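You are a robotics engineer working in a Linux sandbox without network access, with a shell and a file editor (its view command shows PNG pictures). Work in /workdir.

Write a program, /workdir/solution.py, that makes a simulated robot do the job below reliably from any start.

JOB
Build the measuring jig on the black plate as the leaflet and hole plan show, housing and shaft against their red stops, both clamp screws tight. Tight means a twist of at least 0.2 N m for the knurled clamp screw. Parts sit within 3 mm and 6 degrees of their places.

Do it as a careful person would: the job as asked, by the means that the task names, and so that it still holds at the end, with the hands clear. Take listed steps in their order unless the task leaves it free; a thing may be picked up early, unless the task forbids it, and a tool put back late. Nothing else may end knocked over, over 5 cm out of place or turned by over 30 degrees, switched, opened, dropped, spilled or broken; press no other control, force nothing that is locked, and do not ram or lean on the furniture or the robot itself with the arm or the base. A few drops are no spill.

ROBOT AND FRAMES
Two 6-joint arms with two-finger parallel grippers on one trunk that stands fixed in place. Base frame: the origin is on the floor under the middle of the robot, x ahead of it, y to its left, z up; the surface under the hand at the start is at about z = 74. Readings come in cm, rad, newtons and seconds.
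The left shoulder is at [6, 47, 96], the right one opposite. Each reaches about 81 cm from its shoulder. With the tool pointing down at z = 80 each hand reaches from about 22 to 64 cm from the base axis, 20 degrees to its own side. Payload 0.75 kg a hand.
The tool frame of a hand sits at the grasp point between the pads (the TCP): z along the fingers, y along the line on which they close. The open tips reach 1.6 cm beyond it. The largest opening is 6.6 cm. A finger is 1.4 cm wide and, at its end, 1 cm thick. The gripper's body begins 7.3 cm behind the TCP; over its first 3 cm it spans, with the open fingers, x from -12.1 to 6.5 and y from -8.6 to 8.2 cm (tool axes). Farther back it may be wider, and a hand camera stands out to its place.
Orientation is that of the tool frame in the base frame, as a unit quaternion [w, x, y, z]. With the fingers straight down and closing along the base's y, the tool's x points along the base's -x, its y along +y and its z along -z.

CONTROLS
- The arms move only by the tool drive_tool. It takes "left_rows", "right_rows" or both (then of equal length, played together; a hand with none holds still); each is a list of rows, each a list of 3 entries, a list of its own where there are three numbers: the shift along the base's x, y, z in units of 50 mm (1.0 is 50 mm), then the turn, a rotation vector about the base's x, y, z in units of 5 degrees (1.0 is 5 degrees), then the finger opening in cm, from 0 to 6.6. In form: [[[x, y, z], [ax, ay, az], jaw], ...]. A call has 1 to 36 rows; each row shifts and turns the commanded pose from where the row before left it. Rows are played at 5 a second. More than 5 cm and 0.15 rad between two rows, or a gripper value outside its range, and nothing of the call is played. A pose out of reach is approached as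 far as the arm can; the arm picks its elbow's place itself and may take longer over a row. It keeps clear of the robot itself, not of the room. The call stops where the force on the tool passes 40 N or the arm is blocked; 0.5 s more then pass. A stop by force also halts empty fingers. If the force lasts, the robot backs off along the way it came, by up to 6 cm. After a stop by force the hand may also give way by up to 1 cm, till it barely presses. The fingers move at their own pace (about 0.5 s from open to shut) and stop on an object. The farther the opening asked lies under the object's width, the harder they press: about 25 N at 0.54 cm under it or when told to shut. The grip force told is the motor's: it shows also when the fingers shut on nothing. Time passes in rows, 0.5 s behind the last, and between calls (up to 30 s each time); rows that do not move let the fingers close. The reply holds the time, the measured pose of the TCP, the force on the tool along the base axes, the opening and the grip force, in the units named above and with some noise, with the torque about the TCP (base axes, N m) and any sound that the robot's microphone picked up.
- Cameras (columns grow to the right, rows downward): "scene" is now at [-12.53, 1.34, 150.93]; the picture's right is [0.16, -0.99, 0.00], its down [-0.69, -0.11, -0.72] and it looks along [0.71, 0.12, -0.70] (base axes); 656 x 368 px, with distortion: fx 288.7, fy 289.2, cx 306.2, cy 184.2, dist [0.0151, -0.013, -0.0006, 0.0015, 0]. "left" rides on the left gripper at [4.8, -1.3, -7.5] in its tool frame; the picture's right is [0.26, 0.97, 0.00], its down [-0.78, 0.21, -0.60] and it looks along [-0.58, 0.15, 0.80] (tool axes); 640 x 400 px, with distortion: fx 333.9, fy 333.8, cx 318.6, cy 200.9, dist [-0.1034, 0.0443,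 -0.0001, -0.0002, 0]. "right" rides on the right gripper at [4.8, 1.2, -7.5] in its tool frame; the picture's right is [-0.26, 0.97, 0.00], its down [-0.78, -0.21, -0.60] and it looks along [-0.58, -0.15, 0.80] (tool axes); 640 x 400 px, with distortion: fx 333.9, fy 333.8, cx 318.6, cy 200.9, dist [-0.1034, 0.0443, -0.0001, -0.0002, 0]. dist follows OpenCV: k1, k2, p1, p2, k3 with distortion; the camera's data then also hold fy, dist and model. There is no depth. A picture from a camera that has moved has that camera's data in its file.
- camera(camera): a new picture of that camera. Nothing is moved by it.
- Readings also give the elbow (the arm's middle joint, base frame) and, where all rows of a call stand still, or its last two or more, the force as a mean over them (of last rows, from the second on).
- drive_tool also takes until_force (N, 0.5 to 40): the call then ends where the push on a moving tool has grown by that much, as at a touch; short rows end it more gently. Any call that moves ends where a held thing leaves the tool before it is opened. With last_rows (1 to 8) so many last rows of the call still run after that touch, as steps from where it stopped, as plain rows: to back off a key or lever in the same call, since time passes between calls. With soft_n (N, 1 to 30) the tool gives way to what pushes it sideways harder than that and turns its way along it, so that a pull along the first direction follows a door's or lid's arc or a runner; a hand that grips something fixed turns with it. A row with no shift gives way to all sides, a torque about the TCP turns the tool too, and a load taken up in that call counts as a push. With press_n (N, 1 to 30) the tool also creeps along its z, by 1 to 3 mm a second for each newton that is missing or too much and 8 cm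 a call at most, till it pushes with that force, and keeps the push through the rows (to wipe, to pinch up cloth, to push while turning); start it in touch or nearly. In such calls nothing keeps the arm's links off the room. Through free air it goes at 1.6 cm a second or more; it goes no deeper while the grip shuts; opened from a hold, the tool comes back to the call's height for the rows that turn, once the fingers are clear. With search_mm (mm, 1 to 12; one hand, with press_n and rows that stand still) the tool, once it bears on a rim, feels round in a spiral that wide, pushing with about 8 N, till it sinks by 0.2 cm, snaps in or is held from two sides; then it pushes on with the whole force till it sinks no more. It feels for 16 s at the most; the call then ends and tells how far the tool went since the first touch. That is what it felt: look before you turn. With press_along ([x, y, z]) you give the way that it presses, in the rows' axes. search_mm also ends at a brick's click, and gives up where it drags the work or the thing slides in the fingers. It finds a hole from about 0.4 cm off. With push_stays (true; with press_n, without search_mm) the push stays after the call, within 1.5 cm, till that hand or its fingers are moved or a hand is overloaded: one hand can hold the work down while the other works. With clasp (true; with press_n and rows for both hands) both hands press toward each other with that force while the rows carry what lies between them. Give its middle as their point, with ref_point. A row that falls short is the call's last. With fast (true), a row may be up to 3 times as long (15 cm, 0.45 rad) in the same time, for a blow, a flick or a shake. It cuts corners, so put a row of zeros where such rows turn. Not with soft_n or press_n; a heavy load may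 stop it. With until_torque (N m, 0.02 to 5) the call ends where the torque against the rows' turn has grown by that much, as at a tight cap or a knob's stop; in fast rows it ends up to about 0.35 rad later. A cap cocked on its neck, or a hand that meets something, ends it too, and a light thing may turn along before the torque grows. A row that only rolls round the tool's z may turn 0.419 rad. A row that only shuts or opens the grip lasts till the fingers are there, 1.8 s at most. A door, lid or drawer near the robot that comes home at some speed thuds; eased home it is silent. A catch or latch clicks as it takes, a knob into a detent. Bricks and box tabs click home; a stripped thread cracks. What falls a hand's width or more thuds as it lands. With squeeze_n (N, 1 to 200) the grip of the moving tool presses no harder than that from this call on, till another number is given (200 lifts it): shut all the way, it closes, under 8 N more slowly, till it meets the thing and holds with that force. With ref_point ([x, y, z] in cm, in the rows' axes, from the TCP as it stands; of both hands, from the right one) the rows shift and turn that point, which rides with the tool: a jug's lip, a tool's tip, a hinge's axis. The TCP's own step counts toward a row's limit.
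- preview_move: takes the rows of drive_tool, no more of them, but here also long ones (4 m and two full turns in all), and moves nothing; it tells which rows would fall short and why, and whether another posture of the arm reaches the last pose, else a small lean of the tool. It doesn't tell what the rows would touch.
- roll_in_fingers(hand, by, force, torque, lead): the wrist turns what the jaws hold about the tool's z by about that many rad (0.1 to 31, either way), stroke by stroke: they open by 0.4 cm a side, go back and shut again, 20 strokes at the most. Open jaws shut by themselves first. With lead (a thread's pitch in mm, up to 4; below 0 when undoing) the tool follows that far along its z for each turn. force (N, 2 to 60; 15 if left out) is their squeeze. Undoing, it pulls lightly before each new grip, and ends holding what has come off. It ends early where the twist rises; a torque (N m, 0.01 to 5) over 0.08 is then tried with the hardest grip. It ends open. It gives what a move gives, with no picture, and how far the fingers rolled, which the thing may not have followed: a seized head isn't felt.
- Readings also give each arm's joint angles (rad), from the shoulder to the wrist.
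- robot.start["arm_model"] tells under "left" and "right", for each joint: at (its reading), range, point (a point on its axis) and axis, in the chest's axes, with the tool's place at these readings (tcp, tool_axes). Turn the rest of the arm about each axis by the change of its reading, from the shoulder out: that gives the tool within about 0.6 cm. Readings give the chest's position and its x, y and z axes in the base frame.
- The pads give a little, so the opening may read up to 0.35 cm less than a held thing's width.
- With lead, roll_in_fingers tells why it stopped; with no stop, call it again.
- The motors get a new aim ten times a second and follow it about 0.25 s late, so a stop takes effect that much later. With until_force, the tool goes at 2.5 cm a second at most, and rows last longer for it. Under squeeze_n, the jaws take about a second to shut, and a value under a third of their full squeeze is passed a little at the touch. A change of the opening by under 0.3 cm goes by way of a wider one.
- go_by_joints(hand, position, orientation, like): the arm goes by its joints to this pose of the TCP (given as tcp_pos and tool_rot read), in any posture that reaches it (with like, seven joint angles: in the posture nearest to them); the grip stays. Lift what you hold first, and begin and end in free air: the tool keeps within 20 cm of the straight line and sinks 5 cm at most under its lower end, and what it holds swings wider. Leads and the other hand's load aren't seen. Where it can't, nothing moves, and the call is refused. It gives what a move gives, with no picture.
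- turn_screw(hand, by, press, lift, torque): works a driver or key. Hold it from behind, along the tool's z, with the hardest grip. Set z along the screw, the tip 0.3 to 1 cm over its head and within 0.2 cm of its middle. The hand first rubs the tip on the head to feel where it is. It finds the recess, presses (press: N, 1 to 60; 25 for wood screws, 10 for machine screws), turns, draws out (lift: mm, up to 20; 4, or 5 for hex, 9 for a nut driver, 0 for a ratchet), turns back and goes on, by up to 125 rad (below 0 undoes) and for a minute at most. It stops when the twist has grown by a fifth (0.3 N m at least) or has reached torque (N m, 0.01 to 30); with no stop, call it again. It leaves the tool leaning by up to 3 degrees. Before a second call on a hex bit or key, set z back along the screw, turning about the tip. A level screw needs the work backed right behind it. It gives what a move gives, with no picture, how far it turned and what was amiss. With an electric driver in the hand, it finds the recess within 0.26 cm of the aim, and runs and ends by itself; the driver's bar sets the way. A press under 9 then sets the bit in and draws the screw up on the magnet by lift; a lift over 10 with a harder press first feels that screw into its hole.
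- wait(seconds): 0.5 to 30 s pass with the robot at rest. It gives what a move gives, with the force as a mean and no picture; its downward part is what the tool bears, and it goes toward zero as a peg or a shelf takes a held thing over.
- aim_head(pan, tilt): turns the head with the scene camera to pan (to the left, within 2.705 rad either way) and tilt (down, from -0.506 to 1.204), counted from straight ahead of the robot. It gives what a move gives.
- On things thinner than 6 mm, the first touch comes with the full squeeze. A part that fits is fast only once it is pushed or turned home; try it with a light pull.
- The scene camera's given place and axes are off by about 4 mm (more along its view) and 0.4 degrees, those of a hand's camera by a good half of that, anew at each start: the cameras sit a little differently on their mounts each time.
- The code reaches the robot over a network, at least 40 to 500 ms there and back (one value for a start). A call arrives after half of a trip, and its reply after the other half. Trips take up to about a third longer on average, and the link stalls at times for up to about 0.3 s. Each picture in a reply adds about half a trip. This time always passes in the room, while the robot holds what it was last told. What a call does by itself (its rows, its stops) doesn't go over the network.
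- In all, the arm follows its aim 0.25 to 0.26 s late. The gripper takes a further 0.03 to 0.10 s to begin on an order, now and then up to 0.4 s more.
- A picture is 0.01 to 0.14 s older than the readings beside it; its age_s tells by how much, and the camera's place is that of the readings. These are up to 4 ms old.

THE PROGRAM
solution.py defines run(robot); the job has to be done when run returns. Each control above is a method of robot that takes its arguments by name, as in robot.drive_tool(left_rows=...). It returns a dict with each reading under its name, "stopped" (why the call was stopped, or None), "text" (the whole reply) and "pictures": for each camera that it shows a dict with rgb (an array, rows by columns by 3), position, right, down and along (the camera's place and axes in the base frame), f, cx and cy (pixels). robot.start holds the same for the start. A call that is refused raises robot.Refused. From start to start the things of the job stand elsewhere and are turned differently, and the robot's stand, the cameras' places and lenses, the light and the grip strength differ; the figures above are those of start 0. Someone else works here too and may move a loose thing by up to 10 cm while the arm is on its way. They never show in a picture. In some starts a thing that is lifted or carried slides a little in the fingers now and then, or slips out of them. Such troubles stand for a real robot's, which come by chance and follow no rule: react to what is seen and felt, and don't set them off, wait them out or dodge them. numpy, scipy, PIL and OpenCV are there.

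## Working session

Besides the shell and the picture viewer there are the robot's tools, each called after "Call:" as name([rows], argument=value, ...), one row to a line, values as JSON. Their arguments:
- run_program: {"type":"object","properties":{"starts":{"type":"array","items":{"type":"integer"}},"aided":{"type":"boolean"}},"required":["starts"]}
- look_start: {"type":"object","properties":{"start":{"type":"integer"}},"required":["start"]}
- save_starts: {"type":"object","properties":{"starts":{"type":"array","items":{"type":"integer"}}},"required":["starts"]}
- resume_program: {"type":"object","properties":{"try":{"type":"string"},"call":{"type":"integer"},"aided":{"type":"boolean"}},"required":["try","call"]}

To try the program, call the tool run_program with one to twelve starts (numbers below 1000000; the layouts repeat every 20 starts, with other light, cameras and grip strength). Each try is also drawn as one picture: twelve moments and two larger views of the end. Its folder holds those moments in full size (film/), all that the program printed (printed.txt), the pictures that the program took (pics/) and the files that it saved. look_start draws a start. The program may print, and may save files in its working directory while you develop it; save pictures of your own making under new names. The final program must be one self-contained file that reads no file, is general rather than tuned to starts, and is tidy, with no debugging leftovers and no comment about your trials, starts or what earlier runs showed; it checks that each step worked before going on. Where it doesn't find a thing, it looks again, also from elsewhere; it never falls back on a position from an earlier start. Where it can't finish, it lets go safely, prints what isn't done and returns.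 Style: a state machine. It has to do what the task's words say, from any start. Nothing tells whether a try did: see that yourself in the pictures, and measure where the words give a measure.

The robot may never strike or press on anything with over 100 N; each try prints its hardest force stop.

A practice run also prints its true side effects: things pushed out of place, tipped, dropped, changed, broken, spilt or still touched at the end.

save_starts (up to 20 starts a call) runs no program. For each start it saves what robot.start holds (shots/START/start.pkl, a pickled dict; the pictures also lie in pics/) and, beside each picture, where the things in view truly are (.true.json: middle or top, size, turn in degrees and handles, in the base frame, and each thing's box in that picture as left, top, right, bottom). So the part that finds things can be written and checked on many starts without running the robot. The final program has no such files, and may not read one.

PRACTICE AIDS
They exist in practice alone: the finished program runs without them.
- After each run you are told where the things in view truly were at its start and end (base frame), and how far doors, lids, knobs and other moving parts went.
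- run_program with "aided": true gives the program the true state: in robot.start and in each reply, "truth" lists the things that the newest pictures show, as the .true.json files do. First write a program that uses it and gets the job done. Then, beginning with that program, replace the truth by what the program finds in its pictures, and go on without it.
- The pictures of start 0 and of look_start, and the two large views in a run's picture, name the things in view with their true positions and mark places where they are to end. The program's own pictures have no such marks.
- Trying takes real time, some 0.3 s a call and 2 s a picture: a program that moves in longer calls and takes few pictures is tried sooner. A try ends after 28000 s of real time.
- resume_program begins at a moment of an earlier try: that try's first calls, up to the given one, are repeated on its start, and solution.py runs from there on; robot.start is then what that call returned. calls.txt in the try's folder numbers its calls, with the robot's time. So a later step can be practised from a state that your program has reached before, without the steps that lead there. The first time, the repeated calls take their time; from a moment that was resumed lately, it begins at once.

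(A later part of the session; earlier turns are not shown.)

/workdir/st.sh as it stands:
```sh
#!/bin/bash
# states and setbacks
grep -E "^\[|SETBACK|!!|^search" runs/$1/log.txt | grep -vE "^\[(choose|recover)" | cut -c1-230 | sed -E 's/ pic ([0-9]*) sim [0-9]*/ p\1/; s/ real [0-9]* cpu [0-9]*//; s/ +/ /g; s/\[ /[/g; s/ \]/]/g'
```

```bash
cd /workdir; cat src/s55_plan.py
```

```text
# ---------------------------------------------------------------------------------------------
# Planning: which arm takes a thing how, and where it is set down on the way if need be
# ---------------------------------------------------------------------------------------------

STEEPEST_LEAN, STEEPEST_JAWS = 62 * DEG, 35 * DEG
STOPOVER_COST, UNCHECKED_COST, HIDDEN_TIP_COST = 5.0, 1.0, 10.0
ARC_STEP = 7.5 * DEG
MOST_RESCUES = 10
JOINT_ROOM = np.array([0.07, 0.015, 0.07, 0.07, 0.07, 0.07])

Move = collections.namedtuple('Move', 'cost thing arm tool hold width seat stance rough', defaults=[False])
Sweep = collections.namedtuple('Sweep', 'cost thing arm start end after')


def backed_off(tools, distance):
    """Poses on the way in and out: midway between straight up and back along the fingers."""
    return moved(tools, distance * unit(UP - tools[..., :3, Z]))


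def wrists(arm, tools):
    """Where the wrist is for these poses, counted from the shoulder."""
    return place(tools) - HAND * tools[:, :3, Z] - place(arm.foot(arm.base, arm.errors))


def strain(arm, tools):
    """How awkward these poses are for the arm; infinite where it cannot take them, back off and rise from them."""
    costs, wrist = np.full(len(tools), np.inf), wrists(arm, tools)
    index = np.nonzero((length(wrist) < 59.5) & (length(wrist + 9.5 * UP) < 59.9) & (length(wrist[:, :2]) > 14)
                       & (-tools[:, Z, Z] > np.cos(STEEPEST_LEAN)) & (np.abs(tools[:, Z, Y]) < np.sin(STEEPEST_JAWS)))[0]
    joints, backed = arm.joints_for(np.array([tools[index], backed_off(tools[index], 5)]))
    _, _, bend, roll, pitch, spin = joints.T
    usable = within_limits(joints, JOINT_ROOM) & within_limits(backed) & (np.abs(backed - joints).max(1) < 1)
    costs[index] = np.where(usable, 0, np.inf) + (
        (np.arccos(np.clip(-tools[index, Z, Z], -1, 1)) / 0.7) ** 2 + 8 * tools[index, Z, Y] ** 2 + 0.3 * roll ** 2
        + 1.5 * ramp(-bend, -0.85, -0.4) + ramp(-pitch, -0.65, -0.3) + ramp(pitch, 1.85, 2.05) + ramp(np.abs(spin), 2.6, 2.9))
    return costs


def distance_to(bodies, points):
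    distances = [shape.distance(apply(inverse(pose), points)) for shape, pose in bodies]
    return np.min(distances + [np.full(len(points), np.inf)], 0)


class Planner:
    """Plans for one thing among the others, which are those of the cell unless they are given."""

    def __init__(self, cell, thing, others=None):
        self.cell, self.thing, self.kind = cell, thing, thing.kind
        self.others = [other for other in (cell.things if others is None else others) if other is not thing]
        self.obstacles = bodies_of(self.others) + cell.walls(None)[:-2]
        self.loose = [(other.shape, other.pose) for other in self.others if other.seat is None and other.kind.loose]
        self.open_holes = PLAIN_HOLES[heights(bodies_of(self.others), PLAIN_HOLES[:, :2]) < 0.1]

    def around(self, pose, reach):
        return [body for body in self.obstacles if distance_to([body], place(pose)[None])[0] < reach]

    def room(self, pose, tools, openings):
        """How much room the hand has at these poses, and on its ways in and out, with the thing in that pose."""
        around, room = self.around(pose, 28), np.full(len(tools), 0.4)
        for opening in np.unique(openings):
            points, needs = hand_points(opening)
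            for way, itself in [(tools, 0), (backed_off(tools, 1.5), 1), (backed_off(tools, 3.2), 1),
                                (backed_off(tools, 5), 1), (moved(tools, 2 * UP), 0), (moved(tools, 4.5 * UP), 0)]:
                index = np.nonzero((openings == opening) & (room > 0))[0]
                if len(index):
                    room[index] = np.minimum(room[index], clearance(
                        way[index], points, needs, around + [(self.kind.shape, pose)] * itself, enough=0.4))
        return room

    def jaw_room(self, tool, width):
        """By how much the fingers can open from a thing of this width and still keep well clear of the others."""
        rooms = JAW_ROOM * np.array([2.2, 1.6])
        clear = self.room(self.thing.pose, np.array([tool, tool]), np.minimum(width + rooms, FULL_OPENING)) >= 0.4
        return rooms[clear].max(initial=JAW_ROOM)

    def crowding(self, pose, tools, openings):
        room = self.room(pose, tools, openings)
        return np.where(room > 0, 1.5 * (1 - room / 0.4) ** 2, np.inf) + self.cell.regret(tools)

    def blindness(self, arm, pose, tools):
        """A cost for seeing few of the plate's rings from just above these poses."""
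        if not len(tools) or length(PLAIN_HOLES[:, :2] - place(pose)[:2]).min() > 3:
            return 0.0
        rings = self.cell.sights(arm, moved(tools, 3 * UP), self.open_holes, 2.0)[0].sum(1)
        return (2.4 if self.kind is SCREWS else 1.2) * np.exp(-rings / 4)

    def tools(self, pose, holds):
        """The tool's poses for each hold and each of the thing's stances in this pose."""
        return self.kind.levelled(pose) @ self.kind.stances @ holds[:, None]

    def costs(self, pose, exact=True, holds=None, widths=None):
        """For each arm and hold: the least cost of having the thing in this pose, and the tool's pose then."""
        holds, widths = (self.kind.holds, self.kind.widths) if holds is None else (holds, widths)
        tools = self.tools(pose, holds)
        flat = tools.reshape(-1, 4, 4)
        costs = np.array([strain(arm, flat) for arm in self.cell.arms])
        if exact:
            index = np.nonzero(np.isfinite(costs).any(0))[0]
            costs[:, index] += self.crowding(pose, flat[index], np.repeat(widths + JAW_ROOM, tools.shape[1])[index])
            for arm, own in zip(self.cell.arms, costs):
                own[np.isfinite(own)] += self.blindness(arm, pose, flat[np.isfinite(own)])
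        else:
            costs += UNCHECKED_COST
        costs = costs.reshape((-1,) + tools.shape[:2]) + self.kind.stance_costs
        return costs.min(2), tools[np.arange(len(holds)), costs.argmin(2)]

    def stance(self, arm, hold, width, seat):
        """The pose in which this arm can best put the thing into the seat with this hold, or None."""
        costs, tools = self.costs(seat.pose, True, hold[None], np.array([width]))
        own = self.cell.arms.index(arm)
        return tools[own, 0] @ inverse(hold) if np.isfinite(costs[own, 0]) else None

    def grasp_cost(self, pose):
        """About the least cost of taking the thing from this pose."""
        kind = self.kind
        for some in np.split(np.argsort((self.costs(pose, False)[0] + kind.hold_costs).min(0)), [6, 30]):
            costs = self.costs(pose, True, kind.holds[some], kind.widths[some])[0] + kind.hold_costs[some]
            cost = costs.min(initial=np.inf)
            if np.isfinite(cost):
                break
        return cost

    def seat_costs(self, seat, exact):
        blocked = exact and distance_to(self.loose, apply(seat.pose, self.kind.shape.skin)).min() < 0.5
        costs = self.costs(seat.pose, exact)[0] + (np.inf if blocked else 0.0)
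        if self.kind is SCREWS and seat.depth:
            eyes = place(self.kind.holds @ self.cell.arms[0].lens()) - place(seat.tip)
            costs += HIDDEN_TIP_COST * (length(eyes[:, :2]) < 0.28 * eyes[:, Z])
        return costs

    def buried(self):
        """Whether another thing lies on this one."""
        itself = [(self.kind.shape, self.thing.pose)]
        return any(distance_to(itself, apply(shift(z=-0.4) @ other.pose, other.shape.skin)).min() < -0.15
                   for other in self.others if other.kind.loose and other.middle()[Z] > self.thing.middle()[Z] + 0.2)

    def free_spots(self, count, arms):
        """Places on the mat with room for the thing: some that are near all these arms, some near it."""
        spots = self.cell.open_mat(1.0)
        spots = spots[within(self.cell.seen_mat, spots, 5.5) & ((spots[:, X] < 0) | (np.abs(spots[:, Y]) > 30))]
        room = np.minimum(distance_to(self.obstacles, spots), self.kind.shape.radius + 4)
        spots, room = spots[room > 4.5], room[room > 4.5]
        reaches = np.array([length(spots - place(arm.base @ arm.shoulder)) for arm in arms])
        handy = length(spots - self.thing.middle()) + 2 * np.abs(reaches.min(0) - 46)
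        prices = np.array([np.abs(reaches.max(0) - 40), handy]) - 1.5 * room
        chosen = []
        for k in range(min(count, len(spots))):
            chosen.append(spots[prices[k % 2].argmin()])
            prices += 100 * (length(spots - chosen[-1]) < 7)
        return np.reshape(chosen, (-1, 3)) * [1, 1, 0] + TABLE * UP

    def on_mat(self, lies, arms):
        """Seats at free places on the mat, with the thing lying in one of these ways."""
        shape, seats = self.kind.shape, []
        for spot, lie in itertools.product(self.free_spots(6, arms), lies):
            lying = pose_from(lie[:3, :3], np.zeros(3)) @ shift(*-shape.centre)
            yaws = ROUND[::24 if self.kind.round and abs(lie[Z, Z]) == 1 else 2]
            for pose in shift(*spot) @ yaws @ shift(z=-apply(lying, shape.corners)[:, Z].min()) @ lying:
                skin = apply(pose, shape.skin[::4])
                if distance_to(self.obstacles, skin).min() > 1.2 and within(self.cell.seen_mat, skin, 1.0).all():
                    seats.append(Seat(self.kind, pose, 'the mat', shape.centre))
        return seats

    def stopovers(self):
        """Seats in which the thing can wait: in spare holes of the plate, or lying on the mat."""
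        kind, seats = self.kind, []
        if kind.spigot and kind is not SCREWS:
            taken = bodies_of(self.others)[1:] + [(seat.kind.shape, seat.pose) for seat in FULL_JIG]
            yaws = [0] if kind.round else range(0, 180, 30)
            seats += [in_hole(kind, name, yaw) for name, hole in HOLES.items() for yaw in yaws
                      if distance_to(taken, hole + np.arange(0.5, 5)[:, None] * UP).min() > 1.55]
        lies = [lie for lie in kind.lies if lie[Z, Z] < 0.5] if kind.spigot else kind.lies[:1]
        seats += self.on_mat(lies, self.cell.arms)
        return [seat for seat in seats if length(seat.miss(self.thing.pose) * np.repeat([1, 5], 3)) > 1.5]

    def way_out(self, arm, hold, width, seats):
        """The easiest of these seats that the thing can be put in with this hold, and its pose there."""
        own = self.cell.arms.index(arm)
        costs = [self.costs(seat.pose, False, hold[None], np.array([width]))[0][own, 0] for seat in seats]
        for k in np.argsort(costs)[:np.isfinite(costs).sum()]:
            stance = self.stance(arm, hold, width, seats[k])
            if stance is not None:
                return seats[k], stance

    def dump(self, arm):
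        """For a held thing that cannot be set down properly: the pose of the tool, low over a free place on
        the mat, from which it has least far to sink and to tip."""
        turns = (ROUND[::2, None] @ HEADINGS).reshape(-1, 4, 4) @ shift(*-PAD)
        turns = moved(turns, (0.3 - self.cell.lowest(arm, turns))[:, None] * UP)
        poses, ups = turns @ arm.grip, np.vstack([(lie @ self.kind.twins)[:, Z, :3] for lie in self.kind.lies])
        falls = apply(poses, self.kind.shape.corners)[..., Z].min(1) + 2 * length(poses[:, None, Z, :3] - ups).min(1)
        tools = (shift(*self.free_spots(6, [arm]).T)[:, None] @ turns).reshape(-1, 4, 4)
        costs = strain(arm, tools) + self.cell.regret(tools) + 4 * np.resize(falls, len(tools))
        tools = tools[np.argsort(costs)[:min(np.isfinite(costs).sum(), 300)]]
        tools = tools[clearance(tools, *self.cell.outline(arm), self.obstacles, -np.inf) > 0.5]
        if not len(tools):
            raise Setback('there is no room to put the %s down' % self.kind.name)
        return tools[0]

    def first_move(self, goal, direct=True):
        """The first move on the best route to the goal, or None. Unless the route is to be direct, the
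        thing will wait at its first stopover, and it does not matter what is in the way of the goal now."""
        kind = self.kind
        start, tools = self.costs(self.thing.pose)
        start = start + kind.hold_costs
        seats, table, exact = [goal], [self.seat_costs(goal, direct)], {0}
        if not np.isfinite(start).any() or not np.isfinite(table[0]).any() or self.buried():
            return None
        if not direct or (start + table[0]).min() > STOPOVER_COST + 2:
            seats += self.stopovers()
            table += [self.seat_costs(seat, False) for seat in seats[1:]]
        table = np.array(table)
        while len(exact) < 40:
            onward = [np.r_[0, np.full(len(seats) - 1, np.inf)]]
            for _ in range(3):
                carried = (table + onward[-1][:, None, None]).min(0)
                onward.append(np.r_[0, STOPOVER_COST + (table[1:] + kind.hold_costs + carried).min((1, 2), initial=np.inf)])
            totals = start + table + onward.pop()[:, None, None]
            totals[0] += 0 if direct else np.inf
            first, arm, hold = np.unravel_index(totals.argmin(), totals.shape)
            if not np.isfinite(totals.min()):
                return None
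            route = [first]
            while route[-1] != 0:
                route.append((table[route[-1]] + kind.hold_costs + table + onward.pop()[:, None, None]).min((1, 2)).argmin())
            if exact.issuperset(route):
                tool, arm, hold, width = tools[arm, hold], self.cell.arms[arm], kind.holds[hold], kind.widths[hold]
                stance = self.stance(arm, hold, width, seats[first])
                return Move(totals.min(), self.thing, arm, tool, hold, width, seats[first], stance)
            for k in set(route) - exact:
                table[k] = self.seat_costs(seats[k], True)
            exact.update(route)

    def shove(self, seat):
        """For a thing that lies nearly right in the seat: the move that takes it there, or None."""
        if seat.is_near(self.thing.pose):
            kind, (costs, tools) = self.kind, self.costs(self.thing.pose)
            arm, hold = np.unravel_index((costs + kind.hold_costs).argmin(), costs.shape)
            if np.isfinite(costs[arm, hold]):
                tool, arm = tools[arm, hold], self.cell.arms[arm]
                return Move(0.0, self.thing, arm, tool, kind.holds[hold], kind.widths[hold], seat, None)

    def arc(self, longest):
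        """The arm and the holds, one after the other, for the best clockwise stroke round a standing screw's head."""
        angles, arcs = -np.arange(0, 2 * np.pi - 0.01, ARC_STEP), []
        holds = [hold for hold, _, _ in grips(0, 1.5, 2.6, 0, [0], STEEP, [0])]
        pose = shift(*HOLES[self.thing.seat.name]) @ shift(z=SCREW_SEATED)
        for arm, hold in itertools.product(self.cell.arms, holds):
            tools = pose @ turn(Z, angles) @ hold
            costs = strain(arm, tools)
            good = np.isfinite(costs)
            costs[good] += self.crowding(pose, tools[good], np.full(good.sum(), 2.6 + JAW_ROOM))
            joints, whim = arm.joints_for(tools), RANDOM.uniform(0, 1.5 * self.thing.mishaps)
            for first, count in itertools.product(range(len(angles)), range(4, round(longest / ARC_STEP) + 2)):
                index = (first + np.arange(count)) % len(angles)
                if np.abs(np.diff(joints[index], axis=0)).max() < 0.3:
                    arcs.append((costs[index].mean() + 70 / count + whim, arm, turn(Z, angles[index]) @ hold))
        cost, *arc = min(arcs, key=lambda arc: arc[0], default=[np.inf])
        if not np.isfinite(cost):
            raise Setback('no hand can turn the screw at ' + self.thing.seat.name)
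        return arc

    def rough_holds(self, arm):
        """The (cost, tool pose, width) of ways in which the fingers would meet the thing on opposite
        sides, square to it or not; the less a small miss would change that, the better."""
        pose, away = self.thing.pose, self.thing.middle() - place(arm.base @ arm.shoulder)
        heading, lean, spin, short = RANDOM.uniform([-1, 0, -np.pi, -0.3], [1, STEEPEST_LEAN, np.pi, 0.7], (12000, 4)).T
        tools = (shift(*apply(pose, RANDOM.choice(self.kind.filling, len(lean))).T)
                 @ turn(Z, np.arctan2(away[Y], away[X]) + heading) @ turn(Y, -lean) @ FINGERS_DOWN
                 @ turn(Z, spin) @ shift(*-PAD) @ shift(z=-short))
        tools = tools[np.isfinite(strain(arm, tools))][:2500]
        x, y, z = np.moveaxis(apply(inverse(tools) @ pose, self.kind.shape.skin), -1, 0)
        covered = np.minimum(1.8 - z, 0.5 + 0.28 * (1.8 - z) - np.abs(x - PAD[X]))
        sides = np.array([[np.where(covered > depth, side * y, -9).max(1) for side in (-1, 1)]
                          for depth in (-0.25, -0.1, 0.3, 0.55)])
        tools, widths = tools @ shift(y=(sides[1, 1] - sides[1, 0]) / 2), 0.3 * np.round(sides[1].sum(0) / 0.3)
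        costs = (strain(arm, tools) + 3 * np.minimum(sides[0] - sides[3], 0.8).sum(0)
                 + 12 * self.kind.mass * length((place(tools @ shift(*PAD)) - self.thing.middle())[:, :2]))
        good = np.isfinite(costs) & ((sides[1] - sides[2]).max(0) < 0.24) & (widths > 1) & (widths + JAW_ROOM < FULL_OPENING)
        costs = costs[good] + self.crowding(pose, tools[good], widths[good] + JAW_ROOM)
        return [(cost, tool, width) for cost, tool, width in zip(costs, tools[good], widths[good]) if np.isfinite(cost)
                and distance_to([(self.kind.shape, pose)], apply(tool, hand_points(width + JAW_ROOM)[0])).min() > 0]

    def haul(self):
        """A move with a rough hold that sets the thing down on a free part of the mat, or None. A strap
        on its edge is held squarely instead, and set down so far askew that it falls flat."""
        kind, arms = self.kind, [] if self.buried() else self.cell.arms
        if kind is STRAPS and abs(self.thing.pose[Z, Z]) < 0.3:
            lies = turn(X, np.array([-1, 1]) * (np.pi / 2 - 0.98 * STEEPEST_JAWS))
            holds = [(*one, arm) for arm, costs, tools in zip(arms, *self.costs(self.thing.pose))
                     for one in zip(costs, tools, kind.widths) if np.isfinite(one[0])]
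        else:
            lies = [lie for lie in kind.lies if lie[Z, Z] > -0.5] if kind.spigot else kind.lies[:1]
            holds = [(*one, arm) for arm in arms for one in self.rough_holds(arm)]
        LOG('  rough holds', len(holds))
        seats = self.on_mat(lies, self.cell.arms)
        for cost, tool, width, arm in sorted(holds, key=first)[:15]:
            hold = inverse(self.thing.pose) @ tool
            found = self.way_out(arm, hold, width, seats)
            if found:
                return Move(cost, self.thing, arm, tool, hold, width, *found, rough=True)

    def pushes(self):
        """Ways to push the thing with a fingertip: where, which way, how far, and its pose then. Where it
        is tall it topples; else it slides with even friction under it, and sticks to the finger."""
        shape, pose, middle = self.kind.shape, self.thing.pose, self.thing.middle()
        skin = apply(pose, shape.skin) - middle
        axis = np.linalg.svd((skin - skin.mean(0)) * [1, 1, 0], full_matrices=False)[2][0]
        gyration, bottom = np.mean(length(skin[:, :2]) ** 2), skin[:, Z].min()
        for way in turn(Z, np.arange(0, 360, 22.5) * DEG)[:, :3, :3] @ axis:
            side = np.cross(UP, way)
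            along, across = skin @ way, skin @ side
            if np.ptp(skin[:, Z]) > max(1.5 * np.ptp(along), 2):
                fallen = nudged(shift(*middle - bottom * way), np.r_[0, 0, 0, np.pi / 2 * side]) @ shift(*-middle) @ pose
                fallen = moved(fallen, (middle[Z] + bottom - apply(fallen, shape.corners)[:, Z].min()) * UP)
                if self.fits(fallen, 0.3):
                    yield middle + along.min() * way, way, 2.0, fallen
                continue
            for share in (0.12, 0.3, 0.5, 0.7, 0.88):
                spot, angle = skin[(along + 3 * np.abs(across - across.min() - share * np.ptp(across))).argmin()], 0.0
                probes = middle + spot - 0.3 * way + 0.1 * np.array([0 * way, way, side])
                here, ahead, aside = shape.distance(apply(inverse(pose), probes))
                for distance in np.arange(0.5, 6.6, 0.5) if here - ahead > 0.6 * abs(aside - here) else ():
                    angle += 0.5 * np.cross(turn(Z, angle)[:3, :3] @ spot, way)[Z] / (gyration + spot[:2] @ spot[:2])
                    after = shift(*(middle + spot + distance * way)) @ turn(Z, angle) @ shift(*-middle - spot) @ pose
                    if abs(angle) > 1.1 or not self.fits(after, -0.1 if distance < 2 else 0.3):
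                        break
                    if distance in (2.0, 3.5, 5.0, 6.5):
                        yield middle + spot, way, distance, after

    def fits(self, pose, room):
        """Whether the thing, pushed to this pose, is on the mat and that far from what is around it."""
        skin = apply(moved(pose, 0.5 * UP), self.kind.shape.skin[::3])
        return (distance_to(self.around(pose, 12), skin).min() > room and within(self.cell.mat, skin, 1.0).all()
                and distance_to(self.loose, skin).min() > 4 * room)

    def shortfall(self, pose):
        """By about how many cm the best hold on the thing in this pose lacks reach and room."""
        tools = self.tools(pose, self.kind.holds)
        openings, tools = np.repeat(self.kind.widths + JAW_ROOM, tools.shape[1]), tools.reshape(-1, 4, 4)
        index = np.nonzero((tools[:, Z, Z] < -0.65) & (np.abs(tools[:, Z, Y]) < 0.5))[0]
        lacks = np.maximum(np.min([length(wrists(arm, tools[index])) for arm in self.cell.arms], 0) - 58, 0)
        some = np.nonzero(lacks < lacks.min(initial=99) + 4)[0]
        some = RANDOM.permutation(some)[:50]
        return (lacks[some] + 2.5 * (0.4 - self.room(pose, tools[index[some]], openings[index[some]]))).min(initial=99)

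    def stroke(self, arm, spot, way, distance):
        """The easiest (cost, start, end) of the shut fingers for such a push, made more or less near their ends."""
        points, needs = hand_points(0.0)
        away = spot - place(arm.base @ arm.shoulder)
        heading, lean, spin, beyond = grid([-40, -20, 0, 20, 40], np.arange(0, 62, 5),
                                           [0, 45, -45, 90, -90, 160, -160], [0.4, 1.1, 1.8]).T
        levels = apply(self.thing.pose, self.kind.shape.corners)[:, Z]
        floor = max(levels.min(), TABLE) + 0.25
        tools = (shift(*spot[:2], np.clip(spot[Z], floor + 0.3, (floor + levels.max()) / 2))
                 @ turn(Z, np.arctan2(away[Y], away[X]) + heading * DEG) @ turn(Y, -lean * DEG) @ FINGERS_DOWN
                 @ turn(Z, spin * DEG) @ shift(*-PAD) @ shift(z=beyond - 0.8))
        starts = moved(tools, np.maximum(floor - apply(tools, FINGER_POINTS)[..., Z].min(1), 0)[:, None] * UP)
        costs = strain(arm, moved(starts, -way)) + strain(arm, moved(starts, distance * way)) + 2 * np.abs(beyond - 1)
        starts, costs = starts[np.isfinite(costs)], costs[np.isfinite(costs)]
        touching, itself = np.arange(len(starts)), [(self.kind.shape, self.thing.pose)]
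        while len(touching):
            starts[touching] = moved(starts[touching], -0.3 * way)
            touching = touching[clearance(starts[touching], points[::2], 0.45, itself, -np.inf) < 0]
        for share, lift in ((0, 0), (1, 0), (0.5, 0), (0, 3), (1, 3)):
            tools = moved(starts, share * (distance + 0.6) * way + lift * UP)
            good = np.isfinite(strain(arm, tools)) | (lift > 0)
            good[good] = clearance(tools[good], points, needs, self.around(self.thing.pose, 34)) > 0
            good[good] = clearance(tools[good], points, needs + 0.5, self.loose, -np.inf) > 0
            starts, costs = starts[good], costs[good]
        return min(zip(costs, starts, moved(starts, (distance + 0.6) * way)), key=first, default=None)

    def sweep(self):
        """A push with the fingertips that brings the thing nearer to where it can be taken, or None."""
        sweeps = []
        ranked = [(self.shortfall(after) + 0.1 * distance + RANDOM.uniform(0, 0.4 * self.thing.rescues),
                   spot, way, distance, after) for spot, way, distance, after in self.pushes()]
        for lack, *push, after in sorted(ranked, key=first):
            for arm in self.cell.arms:
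                stroke = self.stroke(arm, *push)
                if stroke:
                    cost = 2 * lack + 0.2 * stroke[0] + 0.5 * min(self.grasp_cost(after), 10)
                    sweeps.append(Sweep(cost, self.thing, arm, *stroke[1:], after))
            if len(sweeps) >= 8:
                break
        return min(sweeps, key=first, default=None)

    def rescue(self):
        """For a thing that cannot be taken properly: a haul or a sweep, or None."""
        if self.thing.rescues < MOST_RESCUES:
            haul = self.haul()
            return haul if haul and haul.cost < 8 and self.thing.mishaps % 3 < 2 else self.sweep() or haul
```

```bash
cd /workdir; for s in 102 106 110 116 119; do echo "=== $s"; ./st.sh 025_start$s | awk '/TEST next/{p=($0~/strap/)} p' | cut -c1-170 | head -70; done
```

```text
=== 102
SETBACK-TEST next strap
[sweep] call 202 p41 strap [16.56 -42.06 -1.65] [-5.46 -1.23 0.]
[search] call 210 p41 
search 0 2 [] []
[sweep] call 219 p43 strap [13.47 -43.01 -1.73] [-2.64 -3.14 0.]
[search] call 229 p43 
search 0 2 [] []
[fetch] call 238 p45 strap [12.18 -44.73 -1.59] > the mat right cost 13.1 lean 11d w1.8
[put] call 250 p48 lean 11d
[fetch] call 267 p50 strap [-10.97 -34.19 -1.72] > the mat right cost 11.8 lean 0c w1.8
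[put] call 279 p53 lean 0c
[fetch] call 295 p55 strap [-10.92 -41.1 -1.7] > the mat right cost 11.3 lean 0c w1.8
[put] call 307 p58 lean 0c
[fetch] call 324 p60 strap [-10.81 -34.05 -1.64] > the mat right cost 11.4 lean 0c w1.8
[put] call 338 p63 lean 0c
[fetch] call 353 p65 strap [-10.95 -41.08 -1.71] > the mat right cost 11.4 lean 0c w1.8
[put] call 365 p68 lean 0c
[fetch] call 380 p70 strap [-10.84 -34.13 -1.66] > the mat right cost 11.5 lean 0c w1.8
[put] call 392 p73 lean 0c
[fetch] call 408 p75 strap [-10.88 -41.08 -1.73] > the mat right cost 11.5 lean 0c w1.8
[put] call 420 p78 lean 0c
[fetch] call 435 p80 strap [-10.83 -34.12 -1.73] > the mat right cost 12.0 lean 0c w1.8
[put] call 447 p83 lean 0c
[fetch] call 464 p85 strap [-10.87 -41.11 -1.71] > the mat right cost 11.4 lean 0c w1.8
[put] call 477 p88 lean 0c
[fetch] call 492 p90 strap [-10.83 -34.04 -1.64] > the mat right cost 11.4 lean 0c w1.8
[put] call 504 p93 lean 0c
[fetch] call 519 p95 strap [-10.94 -41.05 -1.69] > the mat right cost 11.3 lean 0d w1.8
[put] call 531 p98 lean 0c
SETBACK-TEST FAILED strap 0 15
SETBACK-TEST next strap
[fetch] call 1252 p223 strap [-14.52 -11.74 -1.51] > B6 right cost 5.2 lean 39d w1.8
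[put] call 1268 p226 lean 39d
SETBACK-TEST have strap after 0 drops, steps 1 setbacks 0
 !! 1271 None {'heard': 'thud'}
SETBACK let fall at [-12.32 -14.12 10.13] 
[search] call 1274 p226 
search 0 2 [] []
[fetch] call 1283 p228 strap [-15.13 -12.22 -1.6] > the mat right cost 11.6 lean 4d w1.8
[put] call 1295 p231 lean 0c
[fetch] call 1311 p233 strap [-9.9 -42.16 -1.71] > the mat right cost 11.9 lean 0c w1.8
[put] call 1323 p236 lean 0c
[fetch] call 1339 p238 strap [-5.83 -48.19 -1.72] > the mat right cost 11.4 lean 0d w1.8
[put] call 1354 p241 lean 0c
[fetch] call 1369 p243 strap [-9.87 -45.04 -1.73] > the mat right cost 11.5 lean 0c w1.8
[put] call 1382 p246 lean 0c
[fetch] call 1398 p248 strap [-9.9 -45.17 -1.76] > the mat right cost 11.7 lean 0c w1.8
[put] call 1410 p251 lean 0c
[fetch] call 1425 p253 strap [-9.91 -45.16 -1.75] > the mat right cost 11.7 lean 0c w1.8
[put] call 1438 p256 lean 0c
[fetch] call 1454 p258 strap [-9.82 -45.07 -1.71] > the mat right cost 11.4 lean 0d w1.8
[put] call 1467 p261 lean 0c
[fetch] call 1482 p263 strap [-9.93 -45.07 -1.71] > the mat right cost 11.4 lean 0c w1.8
[put] call 1494 p266 lean 0c
[fetch] call 1510 p268 strap [-10. -45.11 -1.71] > the mat right cost 11.4 lean 0c w1.8
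[put] call 1522 p271 lean 0c
[fetch] call 1539 p273 strap [-9.84 -45.1 -1.72] > the mat right cost 11.5 lean 0d w1.8
[put] call 1552 p276 lean 0c
[fetch] call 1568 p278 strap [-9.89 -45.14 -1.71] > the mat right cost 11.4 lean 0d w1.8
[put] call 1582 p281 lean 0c
[fetch] call 1598 p283 strap [-9.84 -45.07 -1.72] > the mat right cost 11.5 lean 0c w1.8
[put] call 1610 p286 lean 0c
[fetch] call 1627 p288 strap [-9.84 -45.13 -1.72] > the mat right cost 11.5 lean 0c w1.8
[put] call 1639 p291 lean 0c
[fetch] call 1654 p293 strap [-9.82 -45.07 -1.72] > the mat right cost 11.5 lean 0c w1.8
[put] call 1667 p296 lean 0c
SETBACK-TEST FAILED strap 1 15
=== 106
SETBACK-TEST next strap
[fetch] call 303 p60 strap [6.93 -48.63 -1.62] > B6 right cost 5.9 lean 11d w1.8
[put] call 316 p63 lean 13d
SETBACK-TEST have strap after 0 drops, steps 1 setbacks 0
 !! 319 None {'heard': 'thud'}
SETBACK let fall at [8.34 -44.85 10.93] 
[search] call 322 p63 
search 0 2 [] []
[fetch] call 331 p65 strap [7.12 -48.6 -1.57] > B6 right cost 3.2 lean 22d w1.8
[put] call 346 p68 lean 23d
SETBACK-TEST have strap after 1 drops, steps 2 setbacks 1
 !! 349 None {'heard': 'thud'}
SETBACK let fall at [7.85 -45.73 10.] 
[search] call 352 p68 
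search 0 2 [] []
[fetch] call 361 p70 strap [9.14 -48.5 -1.55] > B6 right cost 3.9 lean 22d w1.8
[put] call 375 p73 lean 23d
SETBACK-TEST have strap after 2 drops, steps 2 setbacks 1
SETBACK-TEST next strap
[fetch] call 1006 p174 strap [-14.97 -21.84 -1.61] > B6 right cost 3.3 lean 23d w1.8
SETBACK the strap has shifted 
[fetch] call 1012 p175 strap [-15.72 -20.71 -1.65] > B6 right cost 5.8 lean 11d w1.8
[put] call 1024 p178 lean 13d
SETBACK-TEST have strap after 0 drops, steps 2 setbacks 1
SETBACK let fall at [-12.25 -20.07 10.4] 
[search] call 1030 p178 
search 0 2 [] []
[fetch] call 1038 p180 strap [-15.19 -19.82 -1.56] > B6 right cost 3.1 lean 23d w1.8
[put] call 1051 p183 lean 23d
SETBACK-TEST have strap after 1 drops, steps 2 setbacks 1
SETBACK let fall at [-14.72 -17.32 8.85] 
[search] call 1057 p183 
search 0 2 [] []
[fetch] call 1066 p185 strap [-14.72 -18.69 -1.58] > B6 right cost 5.9 lean 11d w1.8
[put] call 1078 p188 lean 13d
SETBACK-TEST have strap after 2 drops, steps 2 setbacks 1
SETBACK-TEST next strap
[fetch] call 1655 p285 strap [-10.91 -34.86 -1.63] > the mat right cost 9.0 lean 0c w1.8
[put] call 1669 p288 lean 0c
[fetch] call 1684 p290 strap [-14.83 -17.56 -1.65] > B6 right cost 5.9 lean 11d w1.8
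[put] call 1697 p293 lean 13d
SETBACK-TEST have strap after 0 drops, steps 2 setbacks 0
SETBACK let fall at [-11.65 -15.65 10.48] 
[search] call 1703 p293 
search 0 2 [] []
[fetch] call 1711 p295 strap [-14.91 -17.52 -1.57] > B6 right cost 6.0 lean 12d w1.8
[put] call 1723 p298 lean 13d
SETBACK-TEST have strap after 1 drops, steps 2 setbacks 1
 !! 1726 None {'heard': 'thud'}
SETBACK let fall at [-12.01 -15.73 10.73] 
[search] call 1729 p298 
search 0 2 [] []
[fetch] call 1737 p300 strap [-15.13 -18.02 -1.15] > the mat right cost 0.0 lean 1d w1.0
SETBACK the strap has shifted 
[sweep] call 1744 p302 strap [-14.95 -18.13 -1.27] [2.24 1.32 0.]
[search] call 1753 p302 
search 0 2 [] []
[sweep] call 1762 p304 strap [-14.24 -17.94 -1.13] [2.58 -0.34 0.]
[search] call 1770 p304 
search 0 2 [] []
[sweep] call 1779 p306 strap [-13.11 -17.98 -1.15] [2.5 -0.71 0.]
[search] call 1788 p306 
search 0 2 [] []
=== 110
SETBACK-TEST next strap
[fetch] call 394 p72 strap [-13.7 -12.49 -1.55] > the mat right cost 11.9 lean 2c w1.8
[put] call 408 p75 lean 0c
[fetch] call 425 p77 strap [-12.03 -32.1 -1.62] > the mat right cost 11.8 lean 0c w1.8
[put] call 439 p80 lean 0c
[fetch] call 455 p82 strap [-14.85 -24.03 -1.66] > the mat right cost 12.2 lean 0c w1.8
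[put] call 468 p85 lean 0c
[fetch] call 484 p87 strap [-13.15 -32.23 -1.66] > the mat right cost 12.0 lean 0c w1.8
[put] call 497 p90 lean 0c
[fetch] call 514 p92 strap [-14.92 -24.15 -1.73] > the mat right cost 14.3 lean 2d w1.8
[put] call 526 p95 lean 0c
[fetch] call 542 p97 strap [-12.99 -31.86 -1.58] > B6 right cost 6.3 lean 45c w1.8
[put] call 554 p100 lean 45c
SETBACK-TEST have strap after 0 drops, steps 6 setbacks 0
 !! 557 None {'heard': 'thud'}
SETBACK let fall at [-11.09 -32.95 10.62] 
[search] call 560 p100 
search 0 2 [] []
[fetch] call 568 p102 strap [-13.74 -31.08 -1.57] > the mat right cost 11.9 lean 2d w1.8
[put] call 580 p105 lean 0c
[fetch] call 595 p107 strap [-12.83 -29.93 -1.55] > B6 right cost 6.0 lean 45c w1.8
[put] call 607 p110 lean 45c
SETBACK-TEST have strap after 1 drops, steps 3 setbacks 1
SETBACK let fall at [-10.97 -31.15 7.34] 
[search] call 613 p110 
search 0 2 [] []
[fetch] call 623 p112 strap [-14.46 -30.03 -1.56] > the mat right cost 11.8 lean 2d w1.8
[put] call 636 p115 lean 0c
[fetch] call 654 p117 strap [-13.03 -29.14 -1.66] > the mat right cost 12.0 lean 0c w1.8
[put] call 667 p120 lean 0c
[fetch] call 686 p122 strap [-14.69 -21.89 -1.62] > the mat right cost 12.0 lean 0c w1.8
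[put] call 700 p125 lean 0c
[fetch] call 716 p127 strap [-13.1 -32.17 -1.61] > the mat right cost 11.8 lean 0c w1.8
[put] call 728 p130 lean 0c
[fetch] call 743 p132 strap [-15.05 -24.12 -1.67] > the mat right cost 12.2 lean 0c w1.8
[put] call 756 p135 lean 0c
[fetch] call 772 p137 strap [-12.96 -32.11 -1.62] > the mat right cost 11.8 lean 0c w1.8
[put] call 785 p140 lean 0c
[fetch] call 801 p142 strap [-14.95 -24.16 -1.67] > the mat right cost 12.2 lean 0c w1.8
[put] call 815 p145 lean 0c
[fetch] call 832 p147 strap [-12.92 -32.12 -1.71] > the mat right cost 14.4 lean 3d w1.8
[put] call 845 p150 lean 0c
[fetch] call 861 p152 strap [-14.83 -23.97 -1.6] > the mat right cost 11.9 lean 0d w1.8
[put] call 873 p155 lean 0c
[fetch] call 890 p157 strap [-12.93 -32.17 -1.63] > the mat right cost 11.9 lean 0c w1.8
[put] call 905 p160 lean 0c
[fetch] call 923 p162 strap [-14.91 -24.11 -1.69] > the mat right cost 12.3 lean 0c w1.8
[put] call 935 p165 lean 0c
[fetch] call 952 p167 strap [-12.95 -32.17 -1.65] > the mat right cost 12.0 lean 0c w1.8
[put] call 965 p170 lean 0c
[fetch] call 981 p172 strap [-14.95 -24.11 -1.68] > the mat right cost 12.3 lean 0c w1.8
[put] call 994 p175 lean 0c
[fetch] call 1010 p177 strap [-12.95 -32.11 -1.65] > the mat right cost 12.0 lean 0c w1.8
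[put] call 1023 p180 lean 0c
SETBACK-TEST FAILED strap 1 15
SETBACK-TEST next strap
[fetch] call 1723 p295 strap [-15.02 -24.18 -1.64] > the mat right cost 12.1 lean 0c w1.8
[put] call 1736 p298 lean 0c
[fetch] call 1754 p300 strap [-12.93 -33.1 -1.75] > the mat right cost 4.7 lean 1c w1.8
[put] call 1766 p303 lean 3c
[fetch] call 1780 p305 strap [-8.01 -22.03 -1.64] > the mat right cost 12.6 lean 3d w1.8
[put] call 1793 p308 lean 0c
[fetch] call 1810 p310 strap [-11.02 -34.13 -1.66] > the mat right cost 12.7 lean 3d w1.8
[put] call 1822 p313 lean 0c
[fetch] call 1838 p315 strap [-13.77 -26.99 -1.58] > B6 right cost 6.2 lean 45c w1.8
[put] call 1850 p318 lean 45c
SETBACK-TEST have strap after 0 drops, steps 5 setbacks 0
SETBACK let fall at [-11.85 -28.22 10.44] 
[search] call 1856 p318 
search 0 2 [] []
=== 116
SETBACK-TEST next strap
[fetch] call 182 p37 strap [-0.37 -23.61 -1.54] > B6 right cost 1.4 lean 0d w1.8
[put] call 195 p40 lean 0c
SETBACK-TEST have strap after 0 drops, steps 1 setbacks 0
 !! 198 None {'heard': 'thud'}
SETBACK let fall at [-1.61 -24.69 9.42] 
[search] call 201 p40 
search 0 2 [] []
[fetch] call 210 p42 strap [-0.7 -23.19 -1.55] > B6 right cost 4.4 lean 4c w1.8
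[put] call 224 p45 lean 0c
SETBACK-TEST have strap after 1 drops, steps 2 setbacks 1
SETBACK let fall at [-1.4 -25.57 7.52] 
[search] call 230 p45 
search 0 2 [] []
[fetch] call 239 p47 strap [-1.19 -23.21 -1.56] > B6 right cost 1.5 lean 1c w1.8
[put] call 253 p50 lean 0c
SETBACK-TEST have strap after 2 drops, steps 2 setbacks 1
SETBACK-TEST next strap
[fetch] call 996 p179 strap [19.08 -17.16 -1.55] > B6 right cost 5.5 lean 5c w1.8
SETBACK the strap has shifted 
[fetch] call 1004 p181 strap [19.18 -16.96 -1.75] > the mat right cost 5.8 lean 7d w2.1
SETBACK the strap has shifted 
[sweep] call 1012 p183 strap [19.06 -17.15 -1.6] [-1.95 -1.72 0.]
[search] call 1021 p183 
search 0 2 [] []
[fetch] call 1030 p185 strap [18.16 -18.25 -1.55] > B6 right cost 2.1 lean 11d w1.8
[put] call 1044 p188 lean 11d
SETBACK-TEST have strap after 0 drops, steps 5 setbacks 2
 !! 1046 None {'heard': 'thud'}
SETBACK let fall at [16.21 -16.64 11.37] 
[search] call 1049 p188 
search 0 2 [] []
[fetch] call 1057 p190 strap [18.12 -18.25 -1.56] > B6 right cost 2.3 lean 11d w1.8
[put] call 1076 p194 lean 11d
SETBACK-TEST have strap after 1 drops, steps 2 setbacks 1
 !! 1079 None {'heard': 'thud'}
SETBACK let fall at [16.19 -16.62 11.26] 
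[search] call 1082 p194 
search 0 2 [] []
[fetch] call 1090 p196 strap [17.83 -18.9 -1.53] > B6 right cost 2.1 lean 11c w1.8
[put] call 1104 p199 lean 11c
SETBACK-TEST have strap after 2 drops, steps 2 setbacks 1
SETBACK-TEST next strap
[fetch] call 1922 p347 strap [-0.96 -29.99 -1.6] > B6 right cost 1.5 lean 11c w1.8
[put] call 1936 p351 lean 11c
SETBACK-TEST have strap after 0 drops, steps 1 setbacks 0
 !! 1939 None {'heard': 'thud'}
SETBACK let fall at [0.66 -31.07 10.11] 
[search] call 1942 p351 
search 0 2 [] []
[fetch] call 1951 p353 strap [-1.2 -30.22 -1.17] > the mat right cost 0.0 lean 3c w1.0
SETBACK the strap has shifted 
[sweep] call 1958 p355 strap [-0.99 -30.43 -1.34] [0.77 -2.48 0.]
[search] call 1967 p355 
search 0 2 [] []
=== 119
SETBACK-TEST next strap
[fetch] call 97 p22 strap [-0.03 -29.65 -1.57] > B6 right cost 6.0 lean 22d w1.8
[put] call 111 p25 lean 23d
SETBACK-TEST have strap after 0 drops, steps 1 setbacks 0
 !! 114 None {'heard': 'thud'}
SETBACK let fall at [-2.6 -28.04 10.97] 
[search] call 117 p25 
search 0 2 [] []
[fetch] call 126 p27 strap [-1.05 -30.2 -1.56] > the mat right cost 9.8 lean 3c w1.8
[put] call 138 p30 lean 0c
[fetch] call 154 p32 strap [-4.74 -49.07 -1.62] > B6 right cost 6.0 lean 23d w1.8
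[put] call 171 p35 lean 23d
SETBACK-TEST have strap after 1 drops, steps 3 setbacks 1
 !! 174 None {'heard': 'thud'}
SETBACK let fall at [-1.84 -49.06 9.87] 
[search] call 177 p35 
search 0 2 [] []
[fetch] call 187 p37 strap [-4.78 -49.44 -1.11] > the mat right cost 0.0 lean 2d w1.0
[put] call 200 p40 lean 34c
[sweep] call 215 p42 strap [-4.68 -50.54 -1.11] [-2.6 -0.04 0.]
[search] call 224 p42 
search 0 2 [] []
[fetch] call 233 p44 strap [-5.91 -50.21 -1.12] > the mat right cost 0.0 lean 1d w1.0
SETBACK the strap has shifted 
[sweep] call 240 p46 strap [-5.93 -49.98 -1.15] [-2.02 1.63 0.]
[search] call 249 p46 
search 0 2 [] []
[sweep] call 259 p48 strap [-6.81 -49.22 -1.16] [-2.57 0.42 0.]
[search] call 267 p48 
search 0 2 [] []
[sweep] call 276 p50 strap [-8.24 -49.13 -1.14] [-2.47 -0.82 0.]
[search] call 284 p50 
search 0 2 [] []
[sweep] call 294 p52 strap [-9.56 -49.31 -1.1] [2.45 0.87 0.]
[search] call 302 p52 
search 0 2 [] []
[sweep] call 311 p54 strap [-8.45 -49.35 -1.14] [-2.37 -1.07 0.]
[search] call 320 p54 
search 0 2 [] []
SETBACK-TEST FAILED strap 2 15
SETBACK-TEST next strap
[sweep] call 1138 p203 strap [-8.87 -49.35 -1.19] [-1.74 1.94 0.]
[search] call 1147 p203 
search 0 2 [] []
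[sweep] call 1156 p205 strap [-9.81 -48.62 -1.11] [-0.75 -2.49 0.]
[search] call 1166 p205 
search 0 2 [] []
SETBACK no way to bring a strap to B6 
[search] call 1175 p207 
search 0 2 [] []
SETBACK no way to bring a strap to B6 
[search] call 1184 p209 
search 0 2 [] []
SETBACK no way to bring a strap to B6 
[search] call 1193 p211 
search 0 2 [] []
SETBACK no way to bring a strap to B6 
[search] call 1203 p213 
search 0 2 [] []
SETBACK no way to bring a strap to B6 
[search] call 1211 p215 
search 0 2 [] []
SETBACK no way to bring a strap to B6 
SETBACK-TEST FAILED strap 6 15
```

```bash
cd /workdir; cat tp.py; cat map.py; cat src/xh.py; ls runs/025_start116 | head -20
```

```text
from fx import *
import dv
G['LOG']=lambda *a,**k:None
Cell.failures=[]
def load(k):
    runs=sorted(glob.glob('/workdir/runs/01[6-9]_start*/st/start')+glob.glob('/workdir/runs/0[2-9]*_start*/st/start'))
    runs=[r.split('/')[3] for r in runs if int(r.split('/')[3].split('start')[1])%20==k]
    if runs:
        c=state(runs[0],min(int(n[:-4]) for n in os.listdir('/workdir/runs/%s/st'%runs[0]) if n[0]!='s')).cell
        c.things=[(lambda n:(n))(Thing(t.kind,t.pose)) for t in c.things]; return c
    c=thaw(glob.glob('/workdir/runs/01[23]_start%d/cell.pkl'%k)[0]); c.sheets,T=pickle.load(open('/workdir/things%d.pkl'%k,'rb')); K={k.name:k for k in ALL_KINDS}
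    c.things=[Thing(K[n],p) for n,p in T]; c.seen_mat=mat_outline(bare_mat(c.views),c.seen_mat); return c
tl=lambda T:'%3.0f%s'%(np.arccos(min(1,-T[2,2]))/DEG,'c' if T[2,0]<0 else 'd')
nm=lambda K:K.name.split()[0 if K not in(SCREWS,BALLS) else 1][:5]
def step(c,F,seat,m,quiet=False):
    th=m.thing
    if isinstance(m,Sweep):
        print(' SWEEP',nm(th.kind),th.middle().round(1),m.arm.side[0],tl(m.start),(place(m.end)-place(m.start)).round(1)[:2],'%.1f'%Planner(c,th).grasp_cost(m.after),end=';'); th.pose=m.after; th.rescues+=1; return
    if m.rough: print(" HAUL",th.middle().round(1),"w%.1f"%m.width,end="")
    if not quiet and (m.cost>3.5 or m.seat is not seat): print(' %s>%s %s %.1f%s%s;'%(nm(th.kind),m.seat.name[-4:],m.arm.side[0],m.cost,tl(m.tool),tl(m.stance@m.hold)),end='')
    th.pose=m.seat.pose; th.seat=seat if m.seat is seat else None
if __name__=='__main__':
  for k in map(int,sys.argv[1].split(',')):
    c=load(k); F=Foreman(c); t=time.process_time(); print('==',k,centre(k)[:2]); n=0
    while F.open_seats() and n<40:
        seat=F.open_seats()[0]; m=F.early_move(); n+=1
        if m: print(' early',end='')
        m=m or F.next_move(seat)
        if m is None:
            C=[th for th in F.loose() if th.kind is seat.kind]; print(' NO ROUTE',seat.kind.name,seat.name,[th.middle().round(1) for th in C],end='')
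            th=C[0] if C else Thing(seat.kind,seat.pose); th.pose,th.seat=seat.pose,seat; c.things=list(dict.fromkeys(c.things+[th])); continue
        step(c,F,seat,m)
    print('\n  moves',n,'cpu %.0f'%(time.process_time()-t))
from tp import *
COL={'blue':(60,90,255),'red':(255,60,60),'green':(40,200,60),'yellow':(230,200,40),'grey':(170,170,170)}
def draw(c,ppc=7,extra=()):
    W,H=int(120*ppc),int(75*ppc); im=np.full((H,W,3),255,np.uint8)
    P=lambda p:np.c_[(60-p[:,1])*ppc,(40-p[:,0])*ppc].astype(np.int32)
    def body(shape,pose,col):
        cv2.fillConvexPoly(im,cv2.convexHull(P(apply(pose,shape.corners))),col); cv2.polylines(im,[cv2.convexHull(P(apply(pose,shape.corners)))],True,(0,0,0))
    cv2.polylines(im,[P(np.asarray(c.seen_mat))],True,(0,150,0))
    for s in c.sheets: body(SHEET,s,(235,235,200))
    body(PLATE,UPRIGHT,(60,60,60))
    for t in sorted(c.things,key=lambda t:t.kind.loose): body(t.shape,t.pose,COL[t.kind.colour] if t.kind.loose else (220,220,220))
    for s,p,col in extra: body(s,p,col)
    for a in c.arms:
        p=P(place(a.base@a.shoulder)[None])[0]
        for r in (55,60,65): cv2.circle(im,tuple(int(v) for v in p),int(r*ppc),(200,150,200))
    return im
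if __name__=='__main__':
    save([draw(load(int(k))) for k in sys.argv[1].split(',')],2)


# ---- development harness ----
import time,pickle,os,traceback,io
np.set_printoptions(precision=2,suppress=True,linewidth=220)
_LOGF=[None]
def LOG(*a,end='\n'):
    if _LOGF[0] is None: _LOGF[0]=open('log.txt','a',buffering=1)
    print(*a,end=end,file=_LOGF[0])
START=int(os.getcwd().split('start')[-1]) if 'start' in os.getcwd() else -1
CS={2:(56,-5),3:(41,0),4:(41,10),5:(41,10),13:(41,10),17:(41,10),6:(51,0),19:(51,0),10:(56,0),11:(41,20),16:(36,5)}
CENTRE=np.r_[CS.get(START%20,(46,5)),76]
class Wire:
    def __init__(s,robot): s.r=robot; s.start=robot.start; s.Refused=robot.Refused; s.calls=0; s.pics=0; s.clock=0; s.truth=[]
    def __getattr__(s,name):
        f=getattr(s.r,name)
        def call(**kw):
            s.calls+=1; out=f(**kw); s.clock=out.get('clock',s.clock)
            if out.get('truth'): s.truth=out['truth']
            if name=='camera':
                s.pics+=1; s.truth=out.get('truth',[])
                for p in out['pictures'].values(): p['id']=s.pics
            odd={k:v for k,v in out.items() if k not in s.start and k not in('stopped','text','taken','truth','pictures') and 'joints allow' not in k and 'mean force' not in k and 'stops so far' not in k}
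            if odd or out.get('stopped'): LOG('   !!',s.calls,out.get('stopped'),odd)
            return out
        return call
def _names():
    N={id(v):k for k,v in globals().items() if isinstance(v,(Kind,Shape)) or (isinstance(v,type) and k[0].isupper())}
    N.update({id(s):'JIG%d'%k for k,s in enumerate(FULL_JIG)}); N.update({id(v):'FINGERS%d'%k for k,v in FINGERS.items()}); return N
FULL_JIG=list(JIG)
def dumps(obj):
    N=_names(); f=io.BytesIO(); p=pickle.Pickler(f); p.persistent_id=lambda o:'robot' if isinstance(o,Wire) else N.get(id(o)); p.dump(obj); return f.getvalue()
def loads(b,robot=None):
    u=pickle.Unpickler(io.BytesIO(b))
    u.persistent_load=lambda k:robot if k=='robot' else FULL_JIG[int(k[3:])] if k[:3]=='JIG' else FINGERS[int(k[7:])] if k[:7]=='FINGERS' and k[-1]=='1' else globals()[k]
    return u.load()
_fit=fit; _REC=[False,None]
def fit(shape,pose,views,*a,**kw):
    out=_fit(shape,pose,views,*a,**kw)
    if _REC[0]:
        V=[(v.pid,v.pose,v.fingers,v.slack) for v in views]
        with open('fits.pkl','ab') as f: pickle.dump(dumps((_REC[1].robot.calls,shape,pose,V,a,kw,out)),f)
    return out
_vinit=View.__init__
def _vi(s,picture,*a,**k): _vinit(s,picture,*a,**k); s.pid=picture.get('id',0)
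View.__init__=_vi
def TRUE(job,thing):
    T=[t for t in job.robot.truth if thing.kind.name in t['name']]
    if T:
        t=min(T,key=lambda t:length(t['centre']-CENTRE-thing.middle())); return 'truth %s yaw %s tilt %s est-true %s'%((t['centre']-CENTRE),t['yaw'],t['tilt'],(thing.middle()-t['centre']+CENTRE)*10)
    return ''
def SY(w,screw):
    T=[t for t in w.truth if 'clamp screw' in t['name'] and length(t['centre']-CENTRE-screw.middle())<1.5]
    return 'yaw %s z %s'%(T[0]['yaw'],T[0]['centre'][2]) if T else 'yaw ?'
_stroke=globals().get('_stroke',Worker.stroke)
def _st(self,arm,screw,holds,dry):
    t=_stroke(self,arm,screw,holds,dry); LOG('   sy',SY(arm.robot,screw)); return t
Worker.stroke=_st
_tighten=globals().get('_tighten',Worker.tighten)
def _ti(self,screw):
    _tighten(self,screw)
    if not PROBE: return
    arm,holds=Planner(self.cell,screw).arc(45*DEG); pad=shift(*PAD); tools=screw.pose@holds
    self.approach(arm,backed_off(tools[0],2),SCREWS.widths[0]+JAW_ROOM); self.sight_screw(arm,screw); arm.slide(tools[0])
    for dry,T in [(1,.1),(1,.2),(0,.2),(0,.27),(0,.34),(0,.41),(0,.5)]:
        arm.settle(pad,tools[0]@pad,.1,.15,5)
        if not dry: arm.set_jaw(0.,5)
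        played=arm.follow(arm.joints_for(moved(tools,-.1*UP)),learn=False,until_torque=T)
        twist=arm.tool()[:3,Z]@arm.reply[arm.side+'_moment']/arm.tool()[Z,Z]
        LOG('   probe dry %d T %.2f trig %d twist %.2f turned %.0f grip %.1f open %.2f'%(dry,T,not played,twist,gap(tools[0],arm.tool())[5]/DEG,arm.reply[arm.side+'_grip_force'],arm.opening),SY(arm.robot,screw))
        arm.relax(); arm.set_jaw(SCREWS.widths[0]+JAW_ROOM,3); arm.find_aim()
        k=np.abs(gap(tools,arm.tool())[:,5]).argmin()
        arm.insist(arm.follow(arm.joints_for(moved(tools[k::-1],.1*UP))))
        if played and not dry and T>.3: break
Worker.tighten=_ti
_T0=time.time(); _LAST=[None]
class Enough(Exception): pass
def MARK(job,state):
    name=state.__name__; m=job.move; w=job.robot; _REC[:]=[name not in('survey','search','prepare'),job]
    if _LAST[0] in('put','fetch','sweep','shove') and m: LOG('   ',TRUE(job,m.thing))
    _LAST[0]=name
    txt=''
    if name in('fetch','shove'): txt='%s %s > %s %s cost %.1f lean %.0f%s w%.1f'%(m.thing.kind.name,m.thing.middle(),m.seat.name,m.arm.side,m.cost,np.arccos(min(1,-m.tool[2,2]))/DEG,'c' if m.tool[2,0]<0 else 'd',m.width)
    if name=='put': T=m.stance@m.hold; txt='lean %.0f%s'%(np.arccos(min(1,-T[2,2]))/DEG,'c' if T[2,0]<0 else 'd')
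    if name=='sweep': txt='%s %s %s'%(m.thing.kind.name,m.thing.middle(),place(m.end)-place(m.start))
    LOG('[%s] call %d pic %d sim %.0f real %.0f cpu %.0f'%(name,w.calls,w.pics,w.clock,time.time()-_T0,time.process_time()),txt)
    if name in('choose',):
        job.cell.views=[]; os.makedirs('st',exist_ok=True); open('st/%d.pkl'%w.calls,'wb').write(dumps((job,name,list(JIG),{k:v for k,v in w.start.items() if k!='truth'} if not os.path.exists('st/start') else None)))
        if not os.path.exists('st/start'): open('st/start','wb').write(pickle.dumps(w.start))
    if name=='choose' and time.time()-_T0>LIMIT: raise Enough()
LIMIT=1e9; PROBE=False; SUBSETS={}; RESUME={}
def run(robot):
    w=Wire(robot); state=None
    if START in SUBSETS: JIG[:]=[FULL_JIG[k] for k in SUBSETS[START]]
    if START in RESUME:
        d,n=RESUME[START]; job,name,jig,_=loads(open('/workdir/runs/%s/st/%d.pkl'%(d,n),'rb').read(),w); JIG[:]=jig; w.calls=n
        w.start=pickle.load(open('/workdir/runs/%s/st/start'%d,'rb')); state=getattr(job,name)
    else: job=Job(w)
    try: EXP(job) if 'EXP' in globals() else job.run(state)
    except Enough: print('time limit')
    except Exception: LOG(traceback.format_exc()); print(traceback.format_exc()[-300:])
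    LOG('END',w.calls,w.pics,w.clock,time.time()-_T0,time.process_time())
calls.txt
film
film.png
fits.pkl
log.txt
pics
printed.txt
solution.py
st
```

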